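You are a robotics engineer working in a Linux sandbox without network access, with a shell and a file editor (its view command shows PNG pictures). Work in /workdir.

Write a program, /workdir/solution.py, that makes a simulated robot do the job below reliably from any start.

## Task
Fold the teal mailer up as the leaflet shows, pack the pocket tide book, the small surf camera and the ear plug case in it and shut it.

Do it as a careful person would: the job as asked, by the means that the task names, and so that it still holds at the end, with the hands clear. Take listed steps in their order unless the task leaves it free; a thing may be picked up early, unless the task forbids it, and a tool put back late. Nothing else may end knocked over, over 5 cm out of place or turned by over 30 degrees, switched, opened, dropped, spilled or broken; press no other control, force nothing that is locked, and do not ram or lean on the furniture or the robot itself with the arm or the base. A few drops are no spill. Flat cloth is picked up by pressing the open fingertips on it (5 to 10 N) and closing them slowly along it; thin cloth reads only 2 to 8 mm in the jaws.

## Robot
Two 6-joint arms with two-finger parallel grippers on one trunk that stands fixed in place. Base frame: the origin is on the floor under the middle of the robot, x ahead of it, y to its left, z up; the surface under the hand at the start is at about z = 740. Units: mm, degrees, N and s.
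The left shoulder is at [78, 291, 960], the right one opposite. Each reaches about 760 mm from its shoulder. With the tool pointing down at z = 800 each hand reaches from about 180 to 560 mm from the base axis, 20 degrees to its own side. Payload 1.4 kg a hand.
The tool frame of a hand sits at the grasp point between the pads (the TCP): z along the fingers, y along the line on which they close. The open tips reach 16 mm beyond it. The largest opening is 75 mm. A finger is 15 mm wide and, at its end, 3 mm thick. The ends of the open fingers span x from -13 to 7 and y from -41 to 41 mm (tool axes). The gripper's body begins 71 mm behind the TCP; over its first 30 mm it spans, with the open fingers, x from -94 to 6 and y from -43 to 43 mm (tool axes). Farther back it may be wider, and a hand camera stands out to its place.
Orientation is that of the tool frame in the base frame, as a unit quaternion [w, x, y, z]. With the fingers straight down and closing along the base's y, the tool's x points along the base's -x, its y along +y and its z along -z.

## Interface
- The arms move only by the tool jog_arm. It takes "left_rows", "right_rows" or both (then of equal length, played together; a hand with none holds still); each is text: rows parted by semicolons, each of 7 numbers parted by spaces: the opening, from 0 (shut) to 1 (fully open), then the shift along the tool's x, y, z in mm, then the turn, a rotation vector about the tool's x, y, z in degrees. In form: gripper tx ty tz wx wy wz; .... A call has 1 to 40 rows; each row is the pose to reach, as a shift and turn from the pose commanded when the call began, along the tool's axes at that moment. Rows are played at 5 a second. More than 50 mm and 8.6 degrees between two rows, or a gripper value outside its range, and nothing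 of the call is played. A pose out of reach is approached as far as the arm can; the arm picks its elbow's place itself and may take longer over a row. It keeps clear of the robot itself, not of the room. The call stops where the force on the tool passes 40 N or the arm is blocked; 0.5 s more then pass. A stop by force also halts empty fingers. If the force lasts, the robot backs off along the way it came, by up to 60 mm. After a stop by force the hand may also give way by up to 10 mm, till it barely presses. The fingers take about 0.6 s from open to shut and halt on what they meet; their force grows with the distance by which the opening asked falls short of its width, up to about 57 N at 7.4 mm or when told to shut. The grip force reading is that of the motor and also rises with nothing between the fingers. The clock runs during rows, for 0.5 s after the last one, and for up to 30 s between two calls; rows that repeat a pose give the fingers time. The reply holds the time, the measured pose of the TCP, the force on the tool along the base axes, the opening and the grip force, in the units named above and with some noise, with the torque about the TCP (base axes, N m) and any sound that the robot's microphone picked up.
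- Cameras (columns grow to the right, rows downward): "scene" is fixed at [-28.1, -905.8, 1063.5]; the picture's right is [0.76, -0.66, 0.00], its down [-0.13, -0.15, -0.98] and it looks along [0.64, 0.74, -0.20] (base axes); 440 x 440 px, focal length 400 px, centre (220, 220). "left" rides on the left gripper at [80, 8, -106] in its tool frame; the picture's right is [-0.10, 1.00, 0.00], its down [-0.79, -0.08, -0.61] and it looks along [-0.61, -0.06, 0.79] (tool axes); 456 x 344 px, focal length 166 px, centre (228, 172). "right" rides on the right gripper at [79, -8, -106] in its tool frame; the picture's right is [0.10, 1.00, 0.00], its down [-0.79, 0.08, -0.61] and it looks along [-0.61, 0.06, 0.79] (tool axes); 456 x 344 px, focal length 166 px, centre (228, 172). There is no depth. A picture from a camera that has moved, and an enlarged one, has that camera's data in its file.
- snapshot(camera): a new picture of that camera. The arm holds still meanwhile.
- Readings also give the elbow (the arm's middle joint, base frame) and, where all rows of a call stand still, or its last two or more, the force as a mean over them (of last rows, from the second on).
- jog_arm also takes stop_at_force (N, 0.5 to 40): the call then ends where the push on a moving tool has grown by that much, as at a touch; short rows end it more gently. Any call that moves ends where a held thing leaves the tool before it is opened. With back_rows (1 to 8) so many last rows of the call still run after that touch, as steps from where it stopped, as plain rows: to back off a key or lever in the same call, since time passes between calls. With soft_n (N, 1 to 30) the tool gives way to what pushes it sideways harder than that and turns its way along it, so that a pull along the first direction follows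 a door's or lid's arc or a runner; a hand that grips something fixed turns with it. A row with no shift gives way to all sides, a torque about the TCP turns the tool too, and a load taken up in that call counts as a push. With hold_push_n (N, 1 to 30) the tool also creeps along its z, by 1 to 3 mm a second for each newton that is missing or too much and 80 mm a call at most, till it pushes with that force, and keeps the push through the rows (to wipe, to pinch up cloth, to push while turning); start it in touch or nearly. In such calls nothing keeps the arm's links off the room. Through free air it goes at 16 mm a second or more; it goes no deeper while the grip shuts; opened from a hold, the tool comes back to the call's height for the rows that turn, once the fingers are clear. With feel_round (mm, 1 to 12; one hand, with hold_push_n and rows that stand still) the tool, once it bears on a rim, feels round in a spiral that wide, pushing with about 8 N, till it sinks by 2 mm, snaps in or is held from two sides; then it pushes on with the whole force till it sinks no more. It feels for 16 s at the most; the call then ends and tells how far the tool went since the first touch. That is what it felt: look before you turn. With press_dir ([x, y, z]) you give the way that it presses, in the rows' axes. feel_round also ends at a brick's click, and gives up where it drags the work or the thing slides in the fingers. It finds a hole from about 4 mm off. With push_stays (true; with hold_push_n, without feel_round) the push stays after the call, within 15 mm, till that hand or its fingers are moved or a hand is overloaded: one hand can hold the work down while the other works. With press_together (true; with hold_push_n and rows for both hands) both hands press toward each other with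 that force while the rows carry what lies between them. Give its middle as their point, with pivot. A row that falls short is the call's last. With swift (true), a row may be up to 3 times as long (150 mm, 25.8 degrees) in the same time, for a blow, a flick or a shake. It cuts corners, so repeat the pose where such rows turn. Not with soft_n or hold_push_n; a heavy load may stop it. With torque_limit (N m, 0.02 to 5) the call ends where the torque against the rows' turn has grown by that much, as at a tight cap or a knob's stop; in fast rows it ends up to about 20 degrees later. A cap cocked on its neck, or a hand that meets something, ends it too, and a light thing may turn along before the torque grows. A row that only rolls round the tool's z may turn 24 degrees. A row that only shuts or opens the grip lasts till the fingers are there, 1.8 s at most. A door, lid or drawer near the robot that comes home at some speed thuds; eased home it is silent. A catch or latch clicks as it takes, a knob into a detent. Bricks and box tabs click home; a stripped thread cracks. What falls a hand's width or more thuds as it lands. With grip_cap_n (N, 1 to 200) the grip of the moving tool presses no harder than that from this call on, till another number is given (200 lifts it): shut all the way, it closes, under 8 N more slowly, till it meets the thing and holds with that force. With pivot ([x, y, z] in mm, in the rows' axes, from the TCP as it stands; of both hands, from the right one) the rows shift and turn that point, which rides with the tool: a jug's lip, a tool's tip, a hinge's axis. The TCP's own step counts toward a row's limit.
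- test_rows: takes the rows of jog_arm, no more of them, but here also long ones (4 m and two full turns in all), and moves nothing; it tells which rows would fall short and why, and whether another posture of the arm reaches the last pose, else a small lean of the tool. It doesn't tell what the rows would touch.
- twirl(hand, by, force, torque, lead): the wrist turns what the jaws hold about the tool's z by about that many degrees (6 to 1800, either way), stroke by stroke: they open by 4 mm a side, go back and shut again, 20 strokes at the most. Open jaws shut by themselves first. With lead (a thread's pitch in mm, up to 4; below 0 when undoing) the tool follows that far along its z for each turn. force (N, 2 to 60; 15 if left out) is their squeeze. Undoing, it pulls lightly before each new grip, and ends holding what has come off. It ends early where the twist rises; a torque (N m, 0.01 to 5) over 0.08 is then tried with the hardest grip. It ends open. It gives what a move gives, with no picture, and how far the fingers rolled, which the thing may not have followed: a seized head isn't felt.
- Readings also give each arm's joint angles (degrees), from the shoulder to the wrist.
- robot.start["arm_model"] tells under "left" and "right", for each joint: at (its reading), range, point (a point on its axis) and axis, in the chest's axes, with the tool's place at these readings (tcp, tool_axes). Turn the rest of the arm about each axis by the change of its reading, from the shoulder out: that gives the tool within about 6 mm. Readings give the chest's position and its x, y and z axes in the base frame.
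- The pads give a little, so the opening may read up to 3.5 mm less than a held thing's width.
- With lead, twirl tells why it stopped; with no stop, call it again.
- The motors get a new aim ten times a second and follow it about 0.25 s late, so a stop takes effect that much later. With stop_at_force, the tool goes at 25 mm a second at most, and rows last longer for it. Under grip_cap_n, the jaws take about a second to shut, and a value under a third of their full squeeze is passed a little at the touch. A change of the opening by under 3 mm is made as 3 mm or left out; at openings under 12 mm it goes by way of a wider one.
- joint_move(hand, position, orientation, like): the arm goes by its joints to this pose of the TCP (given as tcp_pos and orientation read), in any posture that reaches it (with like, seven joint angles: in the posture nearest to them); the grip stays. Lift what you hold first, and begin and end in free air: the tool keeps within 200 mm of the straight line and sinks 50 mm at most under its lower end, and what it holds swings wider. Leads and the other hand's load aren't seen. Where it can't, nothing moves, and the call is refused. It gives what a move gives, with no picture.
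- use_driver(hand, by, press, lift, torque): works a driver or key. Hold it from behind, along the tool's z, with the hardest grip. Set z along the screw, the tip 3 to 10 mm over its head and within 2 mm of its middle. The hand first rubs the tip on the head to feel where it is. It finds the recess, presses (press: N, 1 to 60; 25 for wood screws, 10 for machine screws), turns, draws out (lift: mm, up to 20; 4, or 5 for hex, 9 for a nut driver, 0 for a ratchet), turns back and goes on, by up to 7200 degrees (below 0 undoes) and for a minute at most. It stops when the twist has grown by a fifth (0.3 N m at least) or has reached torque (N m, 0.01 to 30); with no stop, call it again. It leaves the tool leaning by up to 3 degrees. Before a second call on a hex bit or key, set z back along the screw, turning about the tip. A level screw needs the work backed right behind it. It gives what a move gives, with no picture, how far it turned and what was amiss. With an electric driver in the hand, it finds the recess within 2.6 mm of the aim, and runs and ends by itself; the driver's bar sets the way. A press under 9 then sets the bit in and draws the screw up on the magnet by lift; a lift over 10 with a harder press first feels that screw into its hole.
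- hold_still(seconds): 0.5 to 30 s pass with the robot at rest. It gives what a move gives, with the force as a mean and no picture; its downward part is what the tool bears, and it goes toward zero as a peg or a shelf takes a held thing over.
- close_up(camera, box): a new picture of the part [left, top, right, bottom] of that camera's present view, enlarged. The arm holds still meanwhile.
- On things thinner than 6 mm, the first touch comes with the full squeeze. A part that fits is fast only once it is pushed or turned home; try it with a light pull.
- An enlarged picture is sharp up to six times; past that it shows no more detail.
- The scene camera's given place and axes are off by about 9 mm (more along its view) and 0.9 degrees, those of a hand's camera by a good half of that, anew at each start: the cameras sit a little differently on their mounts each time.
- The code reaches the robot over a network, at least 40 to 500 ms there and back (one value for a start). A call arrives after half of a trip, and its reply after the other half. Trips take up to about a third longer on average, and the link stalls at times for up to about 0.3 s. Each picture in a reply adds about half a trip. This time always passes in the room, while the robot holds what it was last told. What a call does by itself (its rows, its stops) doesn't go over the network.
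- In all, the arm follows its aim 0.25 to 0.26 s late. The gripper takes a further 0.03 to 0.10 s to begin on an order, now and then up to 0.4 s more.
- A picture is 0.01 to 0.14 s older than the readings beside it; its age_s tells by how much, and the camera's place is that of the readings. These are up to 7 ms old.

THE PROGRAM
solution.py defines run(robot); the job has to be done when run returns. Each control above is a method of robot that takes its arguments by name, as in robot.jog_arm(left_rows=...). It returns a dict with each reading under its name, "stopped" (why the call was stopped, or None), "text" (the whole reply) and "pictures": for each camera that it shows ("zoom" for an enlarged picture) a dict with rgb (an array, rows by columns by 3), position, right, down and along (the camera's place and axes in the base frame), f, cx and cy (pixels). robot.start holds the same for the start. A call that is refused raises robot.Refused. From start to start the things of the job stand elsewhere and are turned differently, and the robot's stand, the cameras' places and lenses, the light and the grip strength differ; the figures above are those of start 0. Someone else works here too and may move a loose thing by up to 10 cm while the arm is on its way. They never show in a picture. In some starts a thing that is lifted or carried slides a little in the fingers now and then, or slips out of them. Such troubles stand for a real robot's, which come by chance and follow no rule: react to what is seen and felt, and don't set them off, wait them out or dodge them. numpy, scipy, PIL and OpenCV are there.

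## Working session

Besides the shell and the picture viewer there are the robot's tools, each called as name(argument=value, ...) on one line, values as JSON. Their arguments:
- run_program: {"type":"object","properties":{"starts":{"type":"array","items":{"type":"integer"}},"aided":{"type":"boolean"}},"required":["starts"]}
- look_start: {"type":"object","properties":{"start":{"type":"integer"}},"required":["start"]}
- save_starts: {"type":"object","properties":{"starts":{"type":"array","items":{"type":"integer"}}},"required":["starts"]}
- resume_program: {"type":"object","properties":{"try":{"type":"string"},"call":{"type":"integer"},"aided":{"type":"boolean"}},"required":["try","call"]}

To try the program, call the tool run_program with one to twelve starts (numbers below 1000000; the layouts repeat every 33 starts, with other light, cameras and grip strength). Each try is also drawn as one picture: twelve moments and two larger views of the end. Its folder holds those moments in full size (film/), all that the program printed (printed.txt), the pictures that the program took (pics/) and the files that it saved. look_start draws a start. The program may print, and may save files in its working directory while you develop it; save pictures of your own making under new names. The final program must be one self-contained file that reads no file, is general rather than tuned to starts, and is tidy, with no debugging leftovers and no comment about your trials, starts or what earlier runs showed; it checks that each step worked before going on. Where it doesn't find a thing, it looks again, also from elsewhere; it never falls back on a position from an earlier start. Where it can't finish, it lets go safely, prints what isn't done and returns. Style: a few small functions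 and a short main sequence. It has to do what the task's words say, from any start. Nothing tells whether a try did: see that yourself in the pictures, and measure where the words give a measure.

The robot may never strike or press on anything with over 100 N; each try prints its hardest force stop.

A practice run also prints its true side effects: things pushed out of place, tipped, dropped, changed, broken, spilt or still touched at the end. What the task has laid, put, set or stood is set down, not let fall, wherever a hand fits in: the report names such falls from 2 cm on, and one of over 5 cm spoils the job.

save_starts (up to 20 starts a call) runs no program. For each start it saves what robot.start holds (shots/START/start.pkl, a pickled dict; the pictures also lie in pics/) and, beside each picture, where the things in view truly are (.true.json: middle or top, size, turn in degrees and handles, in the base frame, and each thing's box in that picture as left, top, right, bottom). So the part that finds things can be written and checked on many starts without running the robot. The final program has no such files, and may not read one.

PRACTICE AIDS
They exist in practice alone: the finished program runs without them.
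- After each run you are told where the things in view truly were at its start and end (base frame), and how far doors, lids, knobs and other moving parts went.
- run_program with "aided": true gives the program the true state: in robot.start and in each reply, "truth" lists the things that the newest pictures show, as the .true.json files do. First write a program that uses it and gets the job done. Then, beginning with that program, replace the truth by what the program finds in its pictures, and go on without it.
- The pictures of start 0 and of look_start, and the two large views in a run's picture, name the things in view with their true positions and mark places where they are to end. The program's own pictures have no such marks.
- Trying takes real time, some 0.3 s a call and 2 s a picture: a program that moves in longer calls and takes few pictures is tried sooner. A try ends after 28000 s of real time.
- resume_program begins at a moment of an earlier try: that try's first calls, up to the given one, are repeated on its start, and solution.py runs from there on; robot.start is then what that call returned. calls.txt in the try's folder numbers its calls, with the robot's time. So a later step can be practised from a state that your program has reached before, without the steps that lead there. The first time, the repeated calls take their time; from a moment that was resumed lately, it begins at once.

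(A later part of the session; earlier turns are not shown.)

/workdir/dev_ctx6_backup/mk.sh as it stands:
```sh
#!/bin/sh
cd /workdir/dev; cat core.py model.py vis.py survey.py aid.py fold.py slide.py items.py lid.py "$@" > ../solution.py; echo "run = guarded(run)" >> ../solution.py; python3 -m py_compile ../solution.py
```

```bash
cd /workdir; wc -l dev/*.py; cat dev/mk.sh
```

```text
   144 dev/aid.py
    13 dev/aid0.py
    24 dev/an1.py
    18 dev/an2.py
    29 dev/an3.py
   255 dev/core.py
    29 dev/e1.py
    13 dev/e10.py
    36 dev/e11.py
    23 dev/e12.py
    20 dev/e13.py
    27 dev/e14.py
    29 dev/e15.py
    37 dev/e16.py
    13 dev/e17.py
    17 dev/e18.py
    35 dev/e19.py
    18 dev/e2.py
    13 dev/e20.py
    24 dev/e21.py
    18 dev/e22.py
    19 dev/e23.py
    21 dev/e24.py
    11 dev/e25.py
    20 dev/e26.py
    10 dev/e27.py
     4 dev/e28.py
    16 dev/e3.py
    36 dev/e4.py
    23 dev/e5.py
    29 dev/e6.py
    20 dev/e7.py
    24 dev/e8.py
    32 dev/e9.py
    71 dev/fit0.py
   212 dev/fold.py
   122 dev/items.py
    74 dev/lib0.py
    88 dev/lid.py
   248 dev/main.py
    89 dev/model.py
    76 dev/off.py
    13 dev/sheet.py
    70 dev/slide.py
    39 dev/smoke.py
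    76 dev/survey.py
    12 dev/t1.py
    18 dev/t10.py
    25 dev/t11.py
    14 dev/t12.py
    27 dev/t13.py
    16 dev/t2.py
    18 dev/t3.py
    10 dev/t4.py
    11 dev/t5.py
    25 dev/t6.py
     8 dev/t7.py
    15 dev/t8.py
    15 dev/t9.py
    14 dev/u.py
   213 dev/vis.py
  2719 total
#!/bin/sh
# mk.sh "python statements that set CONFIG" [extra file]
cd /workdir/dev; cat core.py model.py vis.py survey.py aid.py fold.py slide.py items.py lid.py main.py $2 > ../solution.py; printf '%s\nrun = guarded(run)\n' "CONFIG.update($1)" >> ../solution.py; python3 -m py_compile ../solution.py
```

```bash
cd /workdir/dev; cat core.py model.py
```

```text
import re

import numpy as np
import cv2
from scipy.optimize import least_squares
from scipy.spatial.transform import Rotation

TABLE = 740.0
X, Y, Z = np.eye(3)
FLIP = np.diag([-1.0, 1.0, -1.0])
TIP = np.array([2.0, 0.0, 16.0])                      # middle of the fingers' ends, tool frame
LOW = np.array([-148, -88, 2, -88, 2, -118.0])
HIGH = np.array([173, 118, 175, 88, 178, 118.0])
STIFFNESS = np.array([80, 80, 80, 10, 10, 10.0])      # N m / rad
FRICTION = np.array([0.27, 0.95, 0.55, 0.45, 0.6, 0.45])  # degrees by which a moving joint trails
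HULL = np.array([(x, y, z) for y in (-43, 43) for x, z in ((4, 0), (-96, -87), (4, -87), (-96, -180), (4, -180))]
                + [(100, y, z) for y in (-25, 25) for z in (-105, -150)])  # corners of the hand and its camera


class Trouble(Exception):
    """A step did not work."""


# ---------------------------------------------------------------- geometry

def vec(*values):
    return np.array(values, float)


def unit(v):
    return v / np.linalg.norm(v)


def turn(rotvec):
    """Rotation matrix of a rotation vector in degrees."""
    return cv2.Rodrigues(np.radians(np.asarray(rotvec, float)))[0]


def turn_of(R):
    return np.degrees(Rotation.from_matrix(R).as_rotvec())


def pose(R=np.eye(3), p=(0, 0, 0)):
    T = np.eye(4)
    T[:3, :3], T[:3, 3] = R, p
    return T


def small(x):
    """Pose of a shift and a rotation vector."""
    return pose(turn(x[3:6]), x[:3])


def inv(T):
    return pose(T[:3, :3].T, -T[:3, :3].T @ T[:3, 3])


def apply(T, points):
    return np.asarray(points, float) @ T[:3, :3].T + T[:3, 3]


def yaw_of(T):
    return np.degrees(np.arctan2(T[1, 0], T[0, 0]))


def wrap(degrees):
    return (degrees + 180) % 360 - 180


def on_table(x, y, yaw):
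    return pose(turn(yaw * Z), (x, y, TABLE))


def forward(side, q):
    """Pose of the fingers' ends, and the joints' points and axes."""
    R, p = np.eye(3), vec(60, 300 * side, 960)
    points, axes = [], []
    for axis, angle, link in zip((-side * Z, Y, Y, Y, side * X, side * Z), q - vec(0, 0, 90, 90, 90, 0),
                                 ((20, 0, 0), (0, 0, 264), (245, 0, 60), (0, 0, -74), (0, 0, 0), (-44, 0, -166.3))):
        points.append(p)
        axes.append(R @ axis)
        R = R @ turn(axis * angle)
        p = p + R @ link
    return pose(R @ FLIP, p + R @ FLIP @ TIP), np.array(points), np.array(axes)


def inverse(side, T):
    """Joint angles for a pose of the fingers' ends; NaN where it is too far."""
    w = apply(T, -TIP - (44, 0, 166.3)) - (60, 300 * side, 960)
    swing = np.arctan2(w[1], w[0])
    pitch, tilt, roll = Rotation.from_matrix(turn(-np.degrees(swing) * Z) @ T[:3, :3] @ FLIP).as_euler("YXZ")
    r, z = np.hypot(w[0], w[1]) - 20 + 74 * np.sin(pitch), w[2] + 74 * np.cos(pitch)
    span, upper, fore = np.hypot(r, z), 264, np.hypot(245, 60)
    if not 100 < span < upper + fore:
        return np.full(6, np.nan)
    shoulder = np.arctan2(r, z) - np.arccos((upper ** 2 + span ** 2 - fore ** 2) / (2 * upper * span))
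    elbow = np.pi - np.arccos((upper ** 2 + fore ** 2 - span ** 2) / (2 * upper * fore)) + np.arctan2(60, 245)
    return np.degrees([-side * swing, shoulder, elbow, pitch - shoulder - elbow + np.pi,
                       side * tilt + np.pi / 2, side * roll])


def between(A, B, share):
    R = A[:3, :3] @ turn(share * turn_of(A[:3, :3].T @ B[:3, :3]))
    return pose(R, A[:3, 3] + share * (B[:3, 3] - A[:3, 3]))


# ---------------------------------------------------------------- arms

class Arm:
    """One arm, moved in true coordinates: its calibration, friction and give are allowed for."""

    def __init__(self, robot, name):
        self.robot, self.name, self.side = robot, name, 1 if name == "left" else -1
        self.errors = np.zeros(15)          # joint offsets, base shift and turn, camera turn
        self.lens = None                    # the camera's pose in the frame of the fingers' ends
        self.read(robot.start)
        self.sent = self.sensed
        self.aim, self.opening = self.at, self.width
        self.force, self.drag = np.zeros(3), np.zeros(6)
        self.carrying = False
        self.bearing = np.zeros(3)          # where on the hand the force acts

    def read(self, reply):
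        w, x, y, z = reply[self.name + "_orientation"]
        self.sensed = pose(Rotation.from_quat([x, y, z, w]).as_matrix(), reply[self.name + "_tcp_pos"]) @ pose(p=TIP)
        self.q = inverse(self.side, self.sensed)
        self.width = reply[self.name + "_grip_width"]

    def true_pose(self, q, errors):
        return self.mount(errors) @ forward(self.side, q + errors[:6])[0]

    def mount(self, errors):
        foot = pose(p=(60, 300 * self.side, 900))
        return foot @ small(errors[6:12]) @ inv(foot)

    @property
    def at(self):
        return self.true_pose(self.q, self.errors)

    def camera(self, q):
        return self.true_pose(q, self.errors) @ pose(turn(self.errors[12:])) @ self.lens

    def joints(self, T):
        return inverse(self.side, inv(self.mount(self.errors)) @ T) - self.errors[:6]

    def reaches(self, T, spare=5):
        q, hull = self.joints(T), apply(T, HULL)
        on_body = (hull[:, 0] < 185) & (hull[:, 2] < 860) & (np.abs(hull[:, 1]) < 470)
        return bool(np.all((q > LOW + spare) & (q < HIGH - spare)) and q[2] > 32 and not on_body.any())

    def within(self, T):
        """The pose, tilted about the fingers' ends as far as the arm needs to get there."""
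        across = unit(np.cross(Z, T[:3, 3] - (60, 300 * self.side, 0)))
        for angle in sorted(range(-40, 41, 2), key=abs):
            for axis in (T[:3, 1], across):
                tilted = pose(turn(angle * axis) @ T[:3, :3], T[:3, 3])
                if self.reaches(tilted):
                    return tilted
        raise Trouble(f"the {self.name} hand cannot reach {T[:3, 3].round()}")

    def command(self, T, force, before):
        """The pose to command so that the fingers' ends come to T and push with this force."""
        q = self.joints(T)
        if np.isnan(q).any():
            raise Trouble(f"the {self.name} hand cannot reach {T[:3, 3].round()}")
        self.drag = np.clip(self.drag + np.nan_to_num(q - self.joints(before)) / 0.25, -1, 1)
        tool, points, axes = forward(self.side, q)
        torque = np.cross(axes, apply(tool, self.bearing) - points) @ force / 1000
        return forward(self.side, q + np.degrees(torque / STIFFNESS) + FRICTION * self.drag)[0]

    def plan(self, way, speed):
        """Commanded poses and openings, row by row, along way points (pose, opening, force)."""
        rows = []
        for point in way:
            T, opening, force = (tuple(point) + (None, None))[:3] if isinstance(point, tuple) else (point, None, None)
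            opening = self.opening if opening is None else opening
            force = np.zeros(3) if force is None else np.asarray(force, float)
            T, A, F, before = self.within(T), self.aim, self.force, self.aim
            travel = np.linalg.norm(T[:3, 3] - A[:3, 3] + (force - F) * (2, 2, 1.2))
            twist = np.linalg.norm(turn_of(A[:3, :3].T @ T[:3, :3]))
            count = int(np.ceil(max(travel / (speed / 5), twist / (speed / 12), (twist + 1.4 * np.linalg.norm(force - F)) / 5, 1)))
            for k in range(1, count + 1):
                step = between(A, T, k / count)
                rows.append((self.command(step, F + (force - F) * k / count, before), opening))
                before = step
            self.aim, self.opening, self.force = T, opening, force
        return rows

    def text(self, rows):
        back = inv(self.sent @ pose(p=-TIP))
        steps = [(back @ T @ pose(p=-TIP), opening) for T, opening in rows]
        return "; ".join(" ".join(f"{v:.3f}" for v in (min(opening / 75, 1), *T[:3, 3], *turn_of(T[:3, :3])))
                         for T, opening in steps)

    def move(self, *way, speed=120, rest=1, **options):
        return play({self: self.plan(way, speed)}, rest, **options)

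    def follow(self, *way, speed=60, limit=3):
        """Push along way points (pose, opening, force) one by one, adding the force that the hand's lag calls for."""
        extra = np.zeros(3)
        for T, opening, force in way:
            self.move((T, opening, force + extra), speed=speed)
            _, points, axes = forward(self.side, self.q)
            levers = np.cross(axes, self.sensed[:3, 3] - points)
            extra = extra + 0.6 * np.linalg.solve(levers.T / STIFFNESS @ levers / 1000, (self.aim - self.at)[:3, 3])
            extra *= limit / max(np.linalg.norm(extra), limit)

    def jump(self, T):
        """Go by the joints, through free air; this also puts the commanded pose beyond doubt."""
        self.force, self.drag = np.zeros(3), np.zeros(6)
        T = self.within(T)
        q = self.joints(T)
        sent = forward(self.side, q)[0]
        x, y, z, w = Rotation.from_matrix(sent[:3, :3]).as_quat()
        reply = self.robot.joint_move(hand=self.name, position=apply(sent, -TIP).tolist(), orientation=[w, x, y, z],
                                      like=np.insert(q, 2, 0).tolist())
        self.sent, self.aim = sent, T
        self.read(reply)
        watch(reply, [self])


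def play(plans, rest=1, **options):
    """Play the planned rows of one or both arms together."""
    count = max(len(rows) for rows in plans.values()) + rest
    plans = {arm: rows + rows[-1:] * (count - len(rows)) for arm, rows in plans.items()}
    first = next(iter(plans))
    for _ in range(20):
        reply = first.robot.jog_arm(**{arm.name + "_rows": arm.text(rows[:40]) for arm, rows in plans.items()}, **options)
        for arm in (first, first.other):
            arm.read(reply)
        stop = reply["stopped"] or ""
        if "left the tool" in stop and not first.carrying:      # the card sprang out of the jaws: go on from there
            done = int(re.search(r"row (\d+)", stop)[1]) - 1
            for arm, rows in plans.items():
                arm.sent = arm.sensed
                plans[arm] = [(between(arm.sent, rows[done][0], share), rows[done][1]) for share in (0.35, 0.7)] + rows[done:]
        elif stop or "out of reach" in reply["text"]:
            for arm in (first, first.other):
                arm.sent, arm.aim, arm.force = arm.sensed, arm.at, np.zeros(3)
            raise Trouble(f"a move was stopped: {stop or 'out of reach'}") from watch(reply, list(plans))
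        else:
            for arm, rows in plans.items():
                arm.sent, plans[arm] = rows[:40][-1][0], rows[40:]
        watch(reply, list(plans))
        if not plans[first]:
            return reply
    raise Trouble("a move was stopped again and again")


def both_arms(robot):
    left, right = Arm(robot, "left"), Arm(robot, "right")
    left.other, right.other = right, left
    return left, right


# ---------------------------------------------------------------- the mailer

BOARD = 2.8


def box(x0, x1, y0, y1):
    return [(x0, y0), (x1, y0), (x1, y1), (x0, y1)]


def panels():
    """Each panel's parent, a point on its crease, the way it extends from there, and its outline.

    The mailer's frame lies under the middle of its floor: x to its right, y toward the lid."""
    tuck = [(75, 221.7), (75, 258), (72, 269), (65, 276), (55, 279)]
    table = {"floor": (None, (0, 0), X, box(-90.7, 90.7, -54, 54)),
             "front": ("floor", (0, -54), -Y, box(-87.4, 87.4, -117, -54)),
             "back": ("floor", (0, 54), Y, box(-87.4, 87.4, 54, 117)),
             "lid": ("back", (0, 117), Y, box(-80.5, 80.5, 117, 221.7)),
             "tuck": ("lid", (0, 221.7), Y, tuck + [(-x, y) for x, y in tuck[::-1]])}
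    ear = vec((87.4, 57.5), (133, 57.5), (136, 60), (136, 100), (111, 113.5), (87.4, 115))
    wing = vec((80, 118), (92, 121), (105, 130), (118, 144), (131, 163), (131, 196), (80, 213))
    inner = vec((160.5, -51), (222.5, -49), (222.5, 49), (160.5, 51))
    for s in (1, -1):
        for name, parent, crease, shape in (("front ear", "front", 87.4, ear * (1, -1)), ("back ear", "back", 87.4, ear),
                                            ("wing", "lid", 79.6, wing), ("outer", "floor", 90.7, box(90.7, 153.8, -56, 56)),
                                            ("top", ("outer", s), 153.8, box(153.8, 160.5, -52, 52)),
                                            ("inner", ("top", s), 160.5, inner)):
            table[name, s] = (parent, (s * crease, 0), s * X, np.asarray(shape) * (s, 1))
    return {name: (parent, vec(*at, BOARD / 2), way, np.c_[shape, np.full(len(shape), BOARD / 2)])
            for name, (parent, at, way, shape) in table.items()}


PANELS = panels()
CREASES = [name for name in PANELS if name != "floor"]


class Mailer:
    """Where the mailer lies and how far each crease is folded."""

    def __init__(self, x, y, yaw):
        self.state = {"x": x, "y": y, "yaw": yaw, **{name: 0.0 for name in CREASES}}

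    def __getitem__(self, name):
        return self.state[name]

    def but(self, changes):
        other = Mailer(0, 0, 0)
        other.state = {**self.state, **changes}
        return other

    @property
    def frame(self):
        return on_table(self["x"], self["y"], self["yaw"])

    def poses(self):
        """For each panel, the pose that takes its points on the flat blank to where they are now."""
        poses = {"floor": self.frame}
        for name in CREASES:
            parent, at, way, _ = PANELS[name]
            R = turn(self[name] * vec(way[1], -way[0], 0))
            poses[name] = poses[parent] @ pose(R, at - R @ at)
        return poses

    def shapes(self):
        return {name: apply(T, PANELS[name][3]) for name, T in self.poses().items()}


def rim_points(step=6):
    """Points along the edges of all panels: their panel, place, and the way out of the panel."""
    owners, points, outs = [], [], []
    for index, (_, _, _, shape) in enumerate(PANELS.values()):
        for a, b in zip(shape, np.roll(shape, -1, 0)):
            count, out = int(np.linalg.norm(b - a) / step), unit(np.cross(b - a, Z))
            for k in range(count):
                owners.append(index)
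                points.append(a + (b - a) * (k + 0.5) / count)
                outs.append(out * np.sign(out @ (a - shape.mean(0))))
    return np.array(owners), np.array(points), np.array(outs)


RIM_OWNER, RIM, RIM_OUT = rim_points()


def rim(mailer, points=RIM):
    """Where these points, one for each of the rim's, are on the folded mailer."""
    T = np.array(list(mailer.poses().values()))[RIM_OWNER]
    return np.einsum("nij,...nj->...ni", T[:, :3, :3], points) + T[:, :3, 3]
```

```bash
cd /workdir/dev; cat vis.py survey.py
```

```text
# ---------------------------------------------------------------- seeing

WHOLE, UPPER = (0, 0, 456, 344), (114, 0, 342, 172)     # parts of a hand camera's view; the upper is free of the hand


def camera_pose(picture):
    return pose(np.array([picture["right"], picture["down"], picture["along"]]).T, picture["position"])


class View:
    """A picture and the place from which it was taken."""

    def __init__(self, picture, at):
        self.rgb = np.array(picture["rgb"], np.float32)
        self.f, self.centre, self.at = picture["f"], vec(picture["cx"], picture["cy"]) - 0.5, at

    def pixels(self, points, at=None):
        local = apply(inv(self.at if at is None else at), points)
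        return self.centre + self.f * local[..., :2] / np.maximum(local[..., 2:], 1e-3)

    def colours(self, pixels):
        """Colours at a 2-D array of pixels; NaN outside of the picture and on the hand."""
        pixels = np.clip(pixels, -9, 9999).astype(np.float32)
        return cv2.remap(self.rgb, pixels[..., 0], pixels[..., 1], cv2.INTER_LINEAR, borderValue=(np.nan,) * 3)

    def on_plane(self, pixel, z):
        ray = self.at[:3, :3] @ vec(*(pixel - self.centre) / self.f, 1)
        return self.at[:3, 3] + ray * (z - self.at[2, 3]) / ray[2]


def look(arm, part=WHOLE):
    """What a hand's camera sees, with the hand itself blanked out."""
    if part == WHOLE:
        reply = arm.robot.snapshot(camera=arm.name)
    else:
        reply = arm.robot.close_up(camera=arm.name, box=list(part))
    view = View(reply["pictures"][arm.name if part == WHOLE else "zoom"], arm.camera(arm.q))
    view.arm, view.q = arm, arm.q
    finger = vec((8, -3, 3), (-6, -3, 3), (8, 6, 3), (-6, 6, 3), (10, -3, -78), (-95, -3, -78), (10, 28, -78), (10, 20, -50))
    palm = [(x, y, -75) for x, y in ((12, -64), (12, 64), (-400, -300), (-400, 300))]
    for shape in (palm, *[(finger + Y * arm.width / 2) * (1, side, 1) for side in (1, -1)]):
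        cv2.fillConvexPoly(view.rgb, cv2.convexHull(view.pixels(shape, arm.lens).astype(np.int32)), (np.nan,) * 3)
    return view if keep(view, reply) else view


def tealness(rgb):
    return (rgb[..., 1] - rgb[..., 0]) / (rgb[..., 1] + rgb[..., 0] + 20)


def sight_fingers(arm, zooms):
    """Set the camera's place on the hand by where the ends of the open fingers show in enlarged pictures."""
    view = View(zooms[0], arm.lens)
    light = cv2.GaussianBlur(np.max([np.asarray(zoom["rgb"], np.float32).max(2) for zoom in zooms], 0), (0, 0), 1)
    ends = vec((4.5, -38.4, 0), (4.5, 38.4, 0))
    found = []
    for u, v in view.pixels(ends).astype(int):
        left = max(u - 45, 0)
        patch = light[:v + 90, left:u + 45]
        dark = patch < (np.percentile(patch, 5) + np.median(patch[:v - 40])) / 2
        labels = cv2.connectedComponents(dark.astype(np.uint8))[1]
        rows, columns = np.nonzero(labels == np.bincount(labels[-1][dark[-1]], minlength=1).argmax())
        found.append((left + columns[rows <= rows.min() + 1].mean(), rows.min()))
    fit = least_squares(lambda shift: (view.pixels(ends + shift) - found).ravel(), np.zeros(3))
    if np.linalg.norm(fit.x) > 15 or np.abs(fit.fun).max() > 5:
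        return False
    arm.lens = pose(p=-fit.x) @ arm.lens
    return True


def hidden(eye, points, mailer):
    """Which of these points lie behind a panel of the mailer."""
    hit = np.zeros(len(points), bool)
    for name, T in mailer.poses().items():
        shape, start, ends = PANELS[name][3], apply(inv(T), eye), apply(inv(T), points)
        share = (BOARD / 2 - start[2]) / (ends[:, 2] - start[2] + 1e-9)
        at = start[:2] + share[:, None] * (ends[:, :2] - start[:2])
        sides = np.roll(shape, -1, 0)[:, :2] - shape[:, :2]
        cross = sides[:, 0] * (at[:, None, 1] - shape[:, 1]) - sides[:, 1] * (at[:, None, 0] - shape[:, 0])
        hit |= (share > 0) & (share < 0.995) & (np.all(cross >= 0, 1) | np.all(cross <= 0, 1))
    return hit


def trace(view, mailer, span):
    """Match the panels' edges to borders of teal at most span pixels off.

    For each rim point: its place on the face in view, the border's pixel and normal, and the evidence (-1 to 1)."""
    eye = view.at[:3, 3]
    points, above = rim(mailer, np.array([RIM, RIM + Z]))
    face = RIM + np.sign(np.sum((above - points) * (eye - points), 1))[:, None] * Z * BOARD / 2
    pixels, along, within = view.pixels(rim(mailer, np.array([face, face + np.cross(RIM_OUT, Z), face - 4 * RIM_OUT])))
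    normals = (along - pixels)[:, ::-1] * (1, -1)
    normals *= np.sign(np.sum(normals * (pixels - within), 1))[:, None] / (np.linalg.norm(normals, axis=1, keepdims=True) + 1e-9)
    width = max(int(span * 0.7), 4)
    steps = np.arange(-2 * span - width, 2 * span + width) / 2 + 0.25
    colours = view.colours(pixels[:, None] + steps[:, None] * normals[:, None])
    seen = ~np.isnan(colours).any((1, 2)) & ~hidden(eye, rim(mailer, face), mailer)
    means = np.lib.stride_tricks.sliding_window_view(np.nan_to_num(colours), width, 1).mean(-1)
    inner, outer = means[:, :-width], means[:, width:]
    offsets = np.arange(-2 * span, 2 * span + 1) / 2
    drop = np.clip((tealness(inner) - tealness(outer) - 0.08) / 0.1, 0, 1) * (tealness(inner) > 0.08)
    step = np.maximum((inner - outer) @ vec(-1, 1, 0), 0) * drop
    best = (step * (1 - 0.7 * (offsets / span) ** 2)).argmax(1)
    peak = np.maximum(step - 0.7 * step[np.arange(len(best)), best, None], 0) * (np.abs(offsets - offsets[best, None]) <= width / 2)
    offset = peak @ offsets / (peak.sum(1) + 1e-9)
    evidence = drop[np.arange(len(best)), best] * (1 - (offset / span) ** 2) - (tealness(inner).max(1) < 0.08)
    return face, pixels + offset[:, None] * normals, normals, evidence * seen


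def misses(view, mailer, traced, at):
    """By how many pixels the edges miss the borders that they were matched to."""
    face, found, normals, evidence = traced
    return np.sum((view.pixels(rim(mailer, face), at) - found) * normals, 1)[evidence > 0.2]


def place_camera(view, mailer):
    """Find where the camera truly is by the mailer's edges; tell whether they then fit well."""
    view.at = mailer.frame @ inv(search_place([view], mailer, 48, 6).frame) @ view.at
    for span in (20, 14, 8, 5, 3):
        traced = trace(view, mailer, span)
        if np.sum(traced[3] > 0.2) < 60:
            return False
        fit = least_squares(lambda x: misses(view, mailer, traced, view.at @ small(x)), np.zeros(6), loss="cauchy", f_scale=span / 6)
        view.at = view.at @ small(fit.x)
    return np.mean(np.abs(fit.fun) < 0.8) > 0.6 and np.sum(traced[3] < -0.5) < 0.15 * len(fit.fun)


def refine(views, mailer, creases, spans):
    """Fit the mailer's place and these creases to the nearest borders, letting each camera turn a little."""
    names = ["x", "y", "yaw", *creases]
    for span in spans:
        traces, start = [trace(view, mailer, span) for view in views], vec(*[mailer[name] for name in names])

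        def misfit(x):
            moved, turns = mailer.but(dict(zip(names, start + x))), x[len(names):].reshape(-1, 3)
            return np.concatenate([x[:len(names)] / 20, turns.ravel() * 3] + [
                misses(view, moved, traced, view.at @ pose(turn(by))) for view, traced, by in zip(views, traces, turns)])

        start = np.r_[start, np.zeros(3 * len(views))]
        fit = least_squares(misfit, 0 * start, loss="cauchy", f_scale=max(span / 5, 1), max_nfev=12)
        mailer = mailer.but(dict(zip(names, start + fit.x)))
    return mailer


def agreement(views, mailer, span=5):
    return sum(trace(view, mailer, span)[3].sum() for view in views)


def search_place(views, mailer, reach, step):
    """The place, up to reach off, at which most of the mailer's rim shows teal."""
    points, best = apply(inv(mailer.frame), rim(mailer, RIM - 5 * RIM_OUT)[::2]), (-np.inf,)
    shifts = np.stack(np.meshgrid(*[np.arange(-reach, reach + 1, step)] * 2, [0]), -1).reshape(-1, 1, 3)
    for turned in np.arange(-reach, reach + 1, step) / 3:
        moved = apply(mailer.frame @ pose(turn(turned * Z)), points) + shifts
        teal = sum(np.nan_to_num(np.clip((tealness(view.colours(view.pixels(moved))) - 0.12) / 0.08, -1, 0.3)) for view in views)
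        scores = teal.mean(1) - np.linalg.norm(shifts[:, 0], axis=1) / 5000 - abs(turned) / 2000
        best = max(best, (scores.max(), *(vec(mailer["x"], mailer["y"], mailer["yaw"] + turned) + shifts[scores.argmax(), 0])))
    return mailer.but(dict(zip(("x", "y", "yaw"), best[1:])))


def fit_mailer(views, guess, creases):
    """The mailer's place and the angles of these creases, each sought over its whole range."""
    mailer = max((refine(views, start, [], (12, 6)) for start in
                  (guess, search_place(views, search_place(views, guess, 120, 12), 12, 4))), key=lambda m: agreement(views, m))
    for name in creases:
        angles = range(-20, 140, 3) if "ear" in name[0] or "wing" in name[0] or name == "tuck" else range(0, 100, 2)
        mailer = max((mailer.but({name: angle}) for angle in angles), key=lambda m: agreement(views, m))
    return refine(views, mailer, creases, (6, 4))


def table_map(views, feature, z, step):
    """Mean of a colour feature over the views, on a grid at height z: rows along x from 100, columns along y from -700."""
    grid = np.stack(np.meshgrid(np.arange(100, 850, step), np.arange(-700, 900, step), [z], indexing="ij"), -1)[:, :, 0]
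    colours = np.array([view.colours(view.pixels(grid)) for view in views])
    seen = ~np.isnan(colours[..., 0])
    return (np.sum(feature(np.nan_to_num(colours)) * seen, 0) / (seen.sum(0) + 0.1)).astype(np.float32)


def find_blank(views, step=5):
    """The flat blank's place: where its shape best covers what is teal."""
    teal = table_map(views, lambda rgb: np.clip((tealness(rgb) - 0.06) / 0.08, -1, 1), TABLE + BOARD, step)
    teal, best = np.pad(teal, 64), (-np.inf,)
    for yaw in range(-180, 180, 4):
        stencil = np.zeros((129, 129), np.uint8)
        for shape in Mailer(0, 0, yaw).shapes().values():
            cv2.fillConvexPoly(stencil, np.round(shape[:, 1::-1] / step + 64).astype(np.int32), 1)
        stencil = 2.0 * stencil - cv2.dilate(stencil, np.ones((9, 9)))
        _, score, _, (column, row) = cv2.minMaxLoc(cv2.matchTemplate(teal, stencil.astype(np.float32), cv2.TM_CCORR))
        best = max(best, (score / np.abs(stencil).sum(), 100 + row * step, column * step - 700, yaw))
    return Mailer(*best[1:]) if best[0] > 0.25 else None


def calibrate(arms, views, mailer):
    """Fit both arms' errors and the blank's place to views whose cameras were placed by the blank."""
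    spread = vec(*[3] * 6, 3, 3, 3, 0.7, 0.7, 0.7, 0.5, 0.5, 0.5)

    def misfit(x):
        blank = on_table(*x[30:]) @ inv(mailer.frame)
        rest = [x[:30] / np.tile(spread, 2)]
        for view in views:
            errors = x[:15] if view.arm is arms[0] else x[15:30]
            miss = inv(blank @ view.at @ inv(view.arm.lens) @ pose(turn(-errors[12:]))) @ view.arm.true_pose(view.q, errors)
            rest += [miss[:3, 3] / 1.2, turn_of(miss[:3, :3]) / 0.4]
        return np.concatenate(rest)

    fit = least_squares(misfit, np.r_[arms[0].errors, arms[1].errors, mailer["x"], mailer["y"], mailer["yaw"]],
                        loss="soft_l1", f_scale=1.5)
    for arm, errors in zip(arms, (fit.x[:15], fit.x[15:30])):
        arm.errors = errors
        arm.aim = arm.at
    note("calibration", fit.x, fit.fun[30:].reshape(-1, 6).std(0) * [1.2, 1.2, 1.2, .4, .4, .4])
    return Mailer(*fit.x[30:])


def slanted(side, lean, pitch=0, roll=0):
    """Fingers down, leaning in from the arm's own side, tipped forward by pitch and rolled."""
    return turn(-side * lean * X) @ turn(-pitch * Y) @ turn(-side * roll * Z) @ FLIP


def park(arm):
    T = pose(slanted(arm.side, 0, 5), (270, 380 * arm.side, 975))
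    if np.abs(arm.aim - T).max() > 0.1:
        arm.jump(T)


def overview(arm):
    """Two pictures that show all of the table on the arm's side."""
    views = []
    for pitch, x, z in ((-12, 290, 920), (20, 440, 1000)):
        arm.jump(pose(slanted(arm.side, 0, pitch), (x, 310 * arm.side, z)))
        views.append(look(arm))
    park(arm)
    return views


def viewpoint(arm, mailer, height=0):
    """A pose from which the camera looks down on the mailer, at a point this high above its floor."""
    R = turn(-35 * arm.side * Z) @ slanted(arm.side, 0, 14 + height / 7)
    return pose(R, (mailer["x"] - 30, mailer["y"] + 20 * arm.side, TABLE + 262))


def calibration_views(arm, mailer):
    """Look at the flat blank from many postures; keep the views that it places well."""
    middle = np.clip(apply(mailer.frame, (0, 60, 0)), (360, -40, 0), (470, 120, 999))
    poses = [pose(slanted(arm.side, lean, pitch, roll), middle + vec(*shift) * (1, arm.side, 1)) for lean, pitch, roll, shift in (
        (0, 0, 0, (-90, 60, 180)), (25, 20, 0, (-40, 0, 130)), (0, 25, 50, (-20, 70, 150)), (15, 0, 100, (0, 40, 140)),
        (50, 0, 85, (20, 20, 130)), (40, -10, 40, (-40, 60, 110)), (65, 15, 0, (-50, 90, 100)), (35, 0, -25, (-70, 10, 130)))]
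    views, zooms = [], []
    for T in poses + [viewpoint(arm, Mailer(*middle[:2], 0))] * 1:
        arm.jump(T)
        view = look(arm)
        if place_camera(view, mailer):
            views.append(view)
        if len(zooms) < 3:
            zooms.append(arm.robot.close_up(camera=arm.name, box=[162, 115, 294, 215])["pictures"]["zoom"])
    before = arm.lens
    note("sight", sight_fingers(arm, zooms), (arm.lens - before)[:3, 3], len(views))
    park(arm)
    return views


def is_wood(rgb):
    return (rgb[..., 0] > 80) & (tealness(rgb) < -0.03) & (rgb[..., 2] < 0.78 * rgb[..., 0])


def table_edge(views):
    """How far ahead the table begins."""
    wood = table_map(views, lambda rgb: is_wood(rgb) * 1.0, TABLE, 4)[:75, 90:330] > 0.5
    teal = table_map(views, lambda rgb: (tealness(rgb) > 0.08) * 1.0, TABLE, 4)[:75, 90:330] > 0.5
    return 100 + 4 * np.cumsum(0.5 * (~teal).sum(1) - wood.sum(1)).argmax() + 6


def survey(arms):
    """Find the flat blank and the table's edge, and calibrate both arms."""
    for arm in arms:
        arm.lens = inv(arm.sensed) @ camera_pose(arm.robot.start["pictures"][arm.name])
        park(arm)
    wide = [view for arm in arms for view in overview(arm)]
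    mailer = find_blank(wide)
    if mailer is None:
        raise Trouble("the mailer is not in sight")
    views = [view for arm in arms for view in calibration_views(arm, mailer)]
    if min(sum(view.arm is arm for view in views) for arm in arms) < 4:
        raise Trouble("the mailer did not show clearly")
    mailer = calibrate(arms, views, mailer)
    for view in wide:
        view.at = view.arm.camera(view.q)
    return mailer, wide
```

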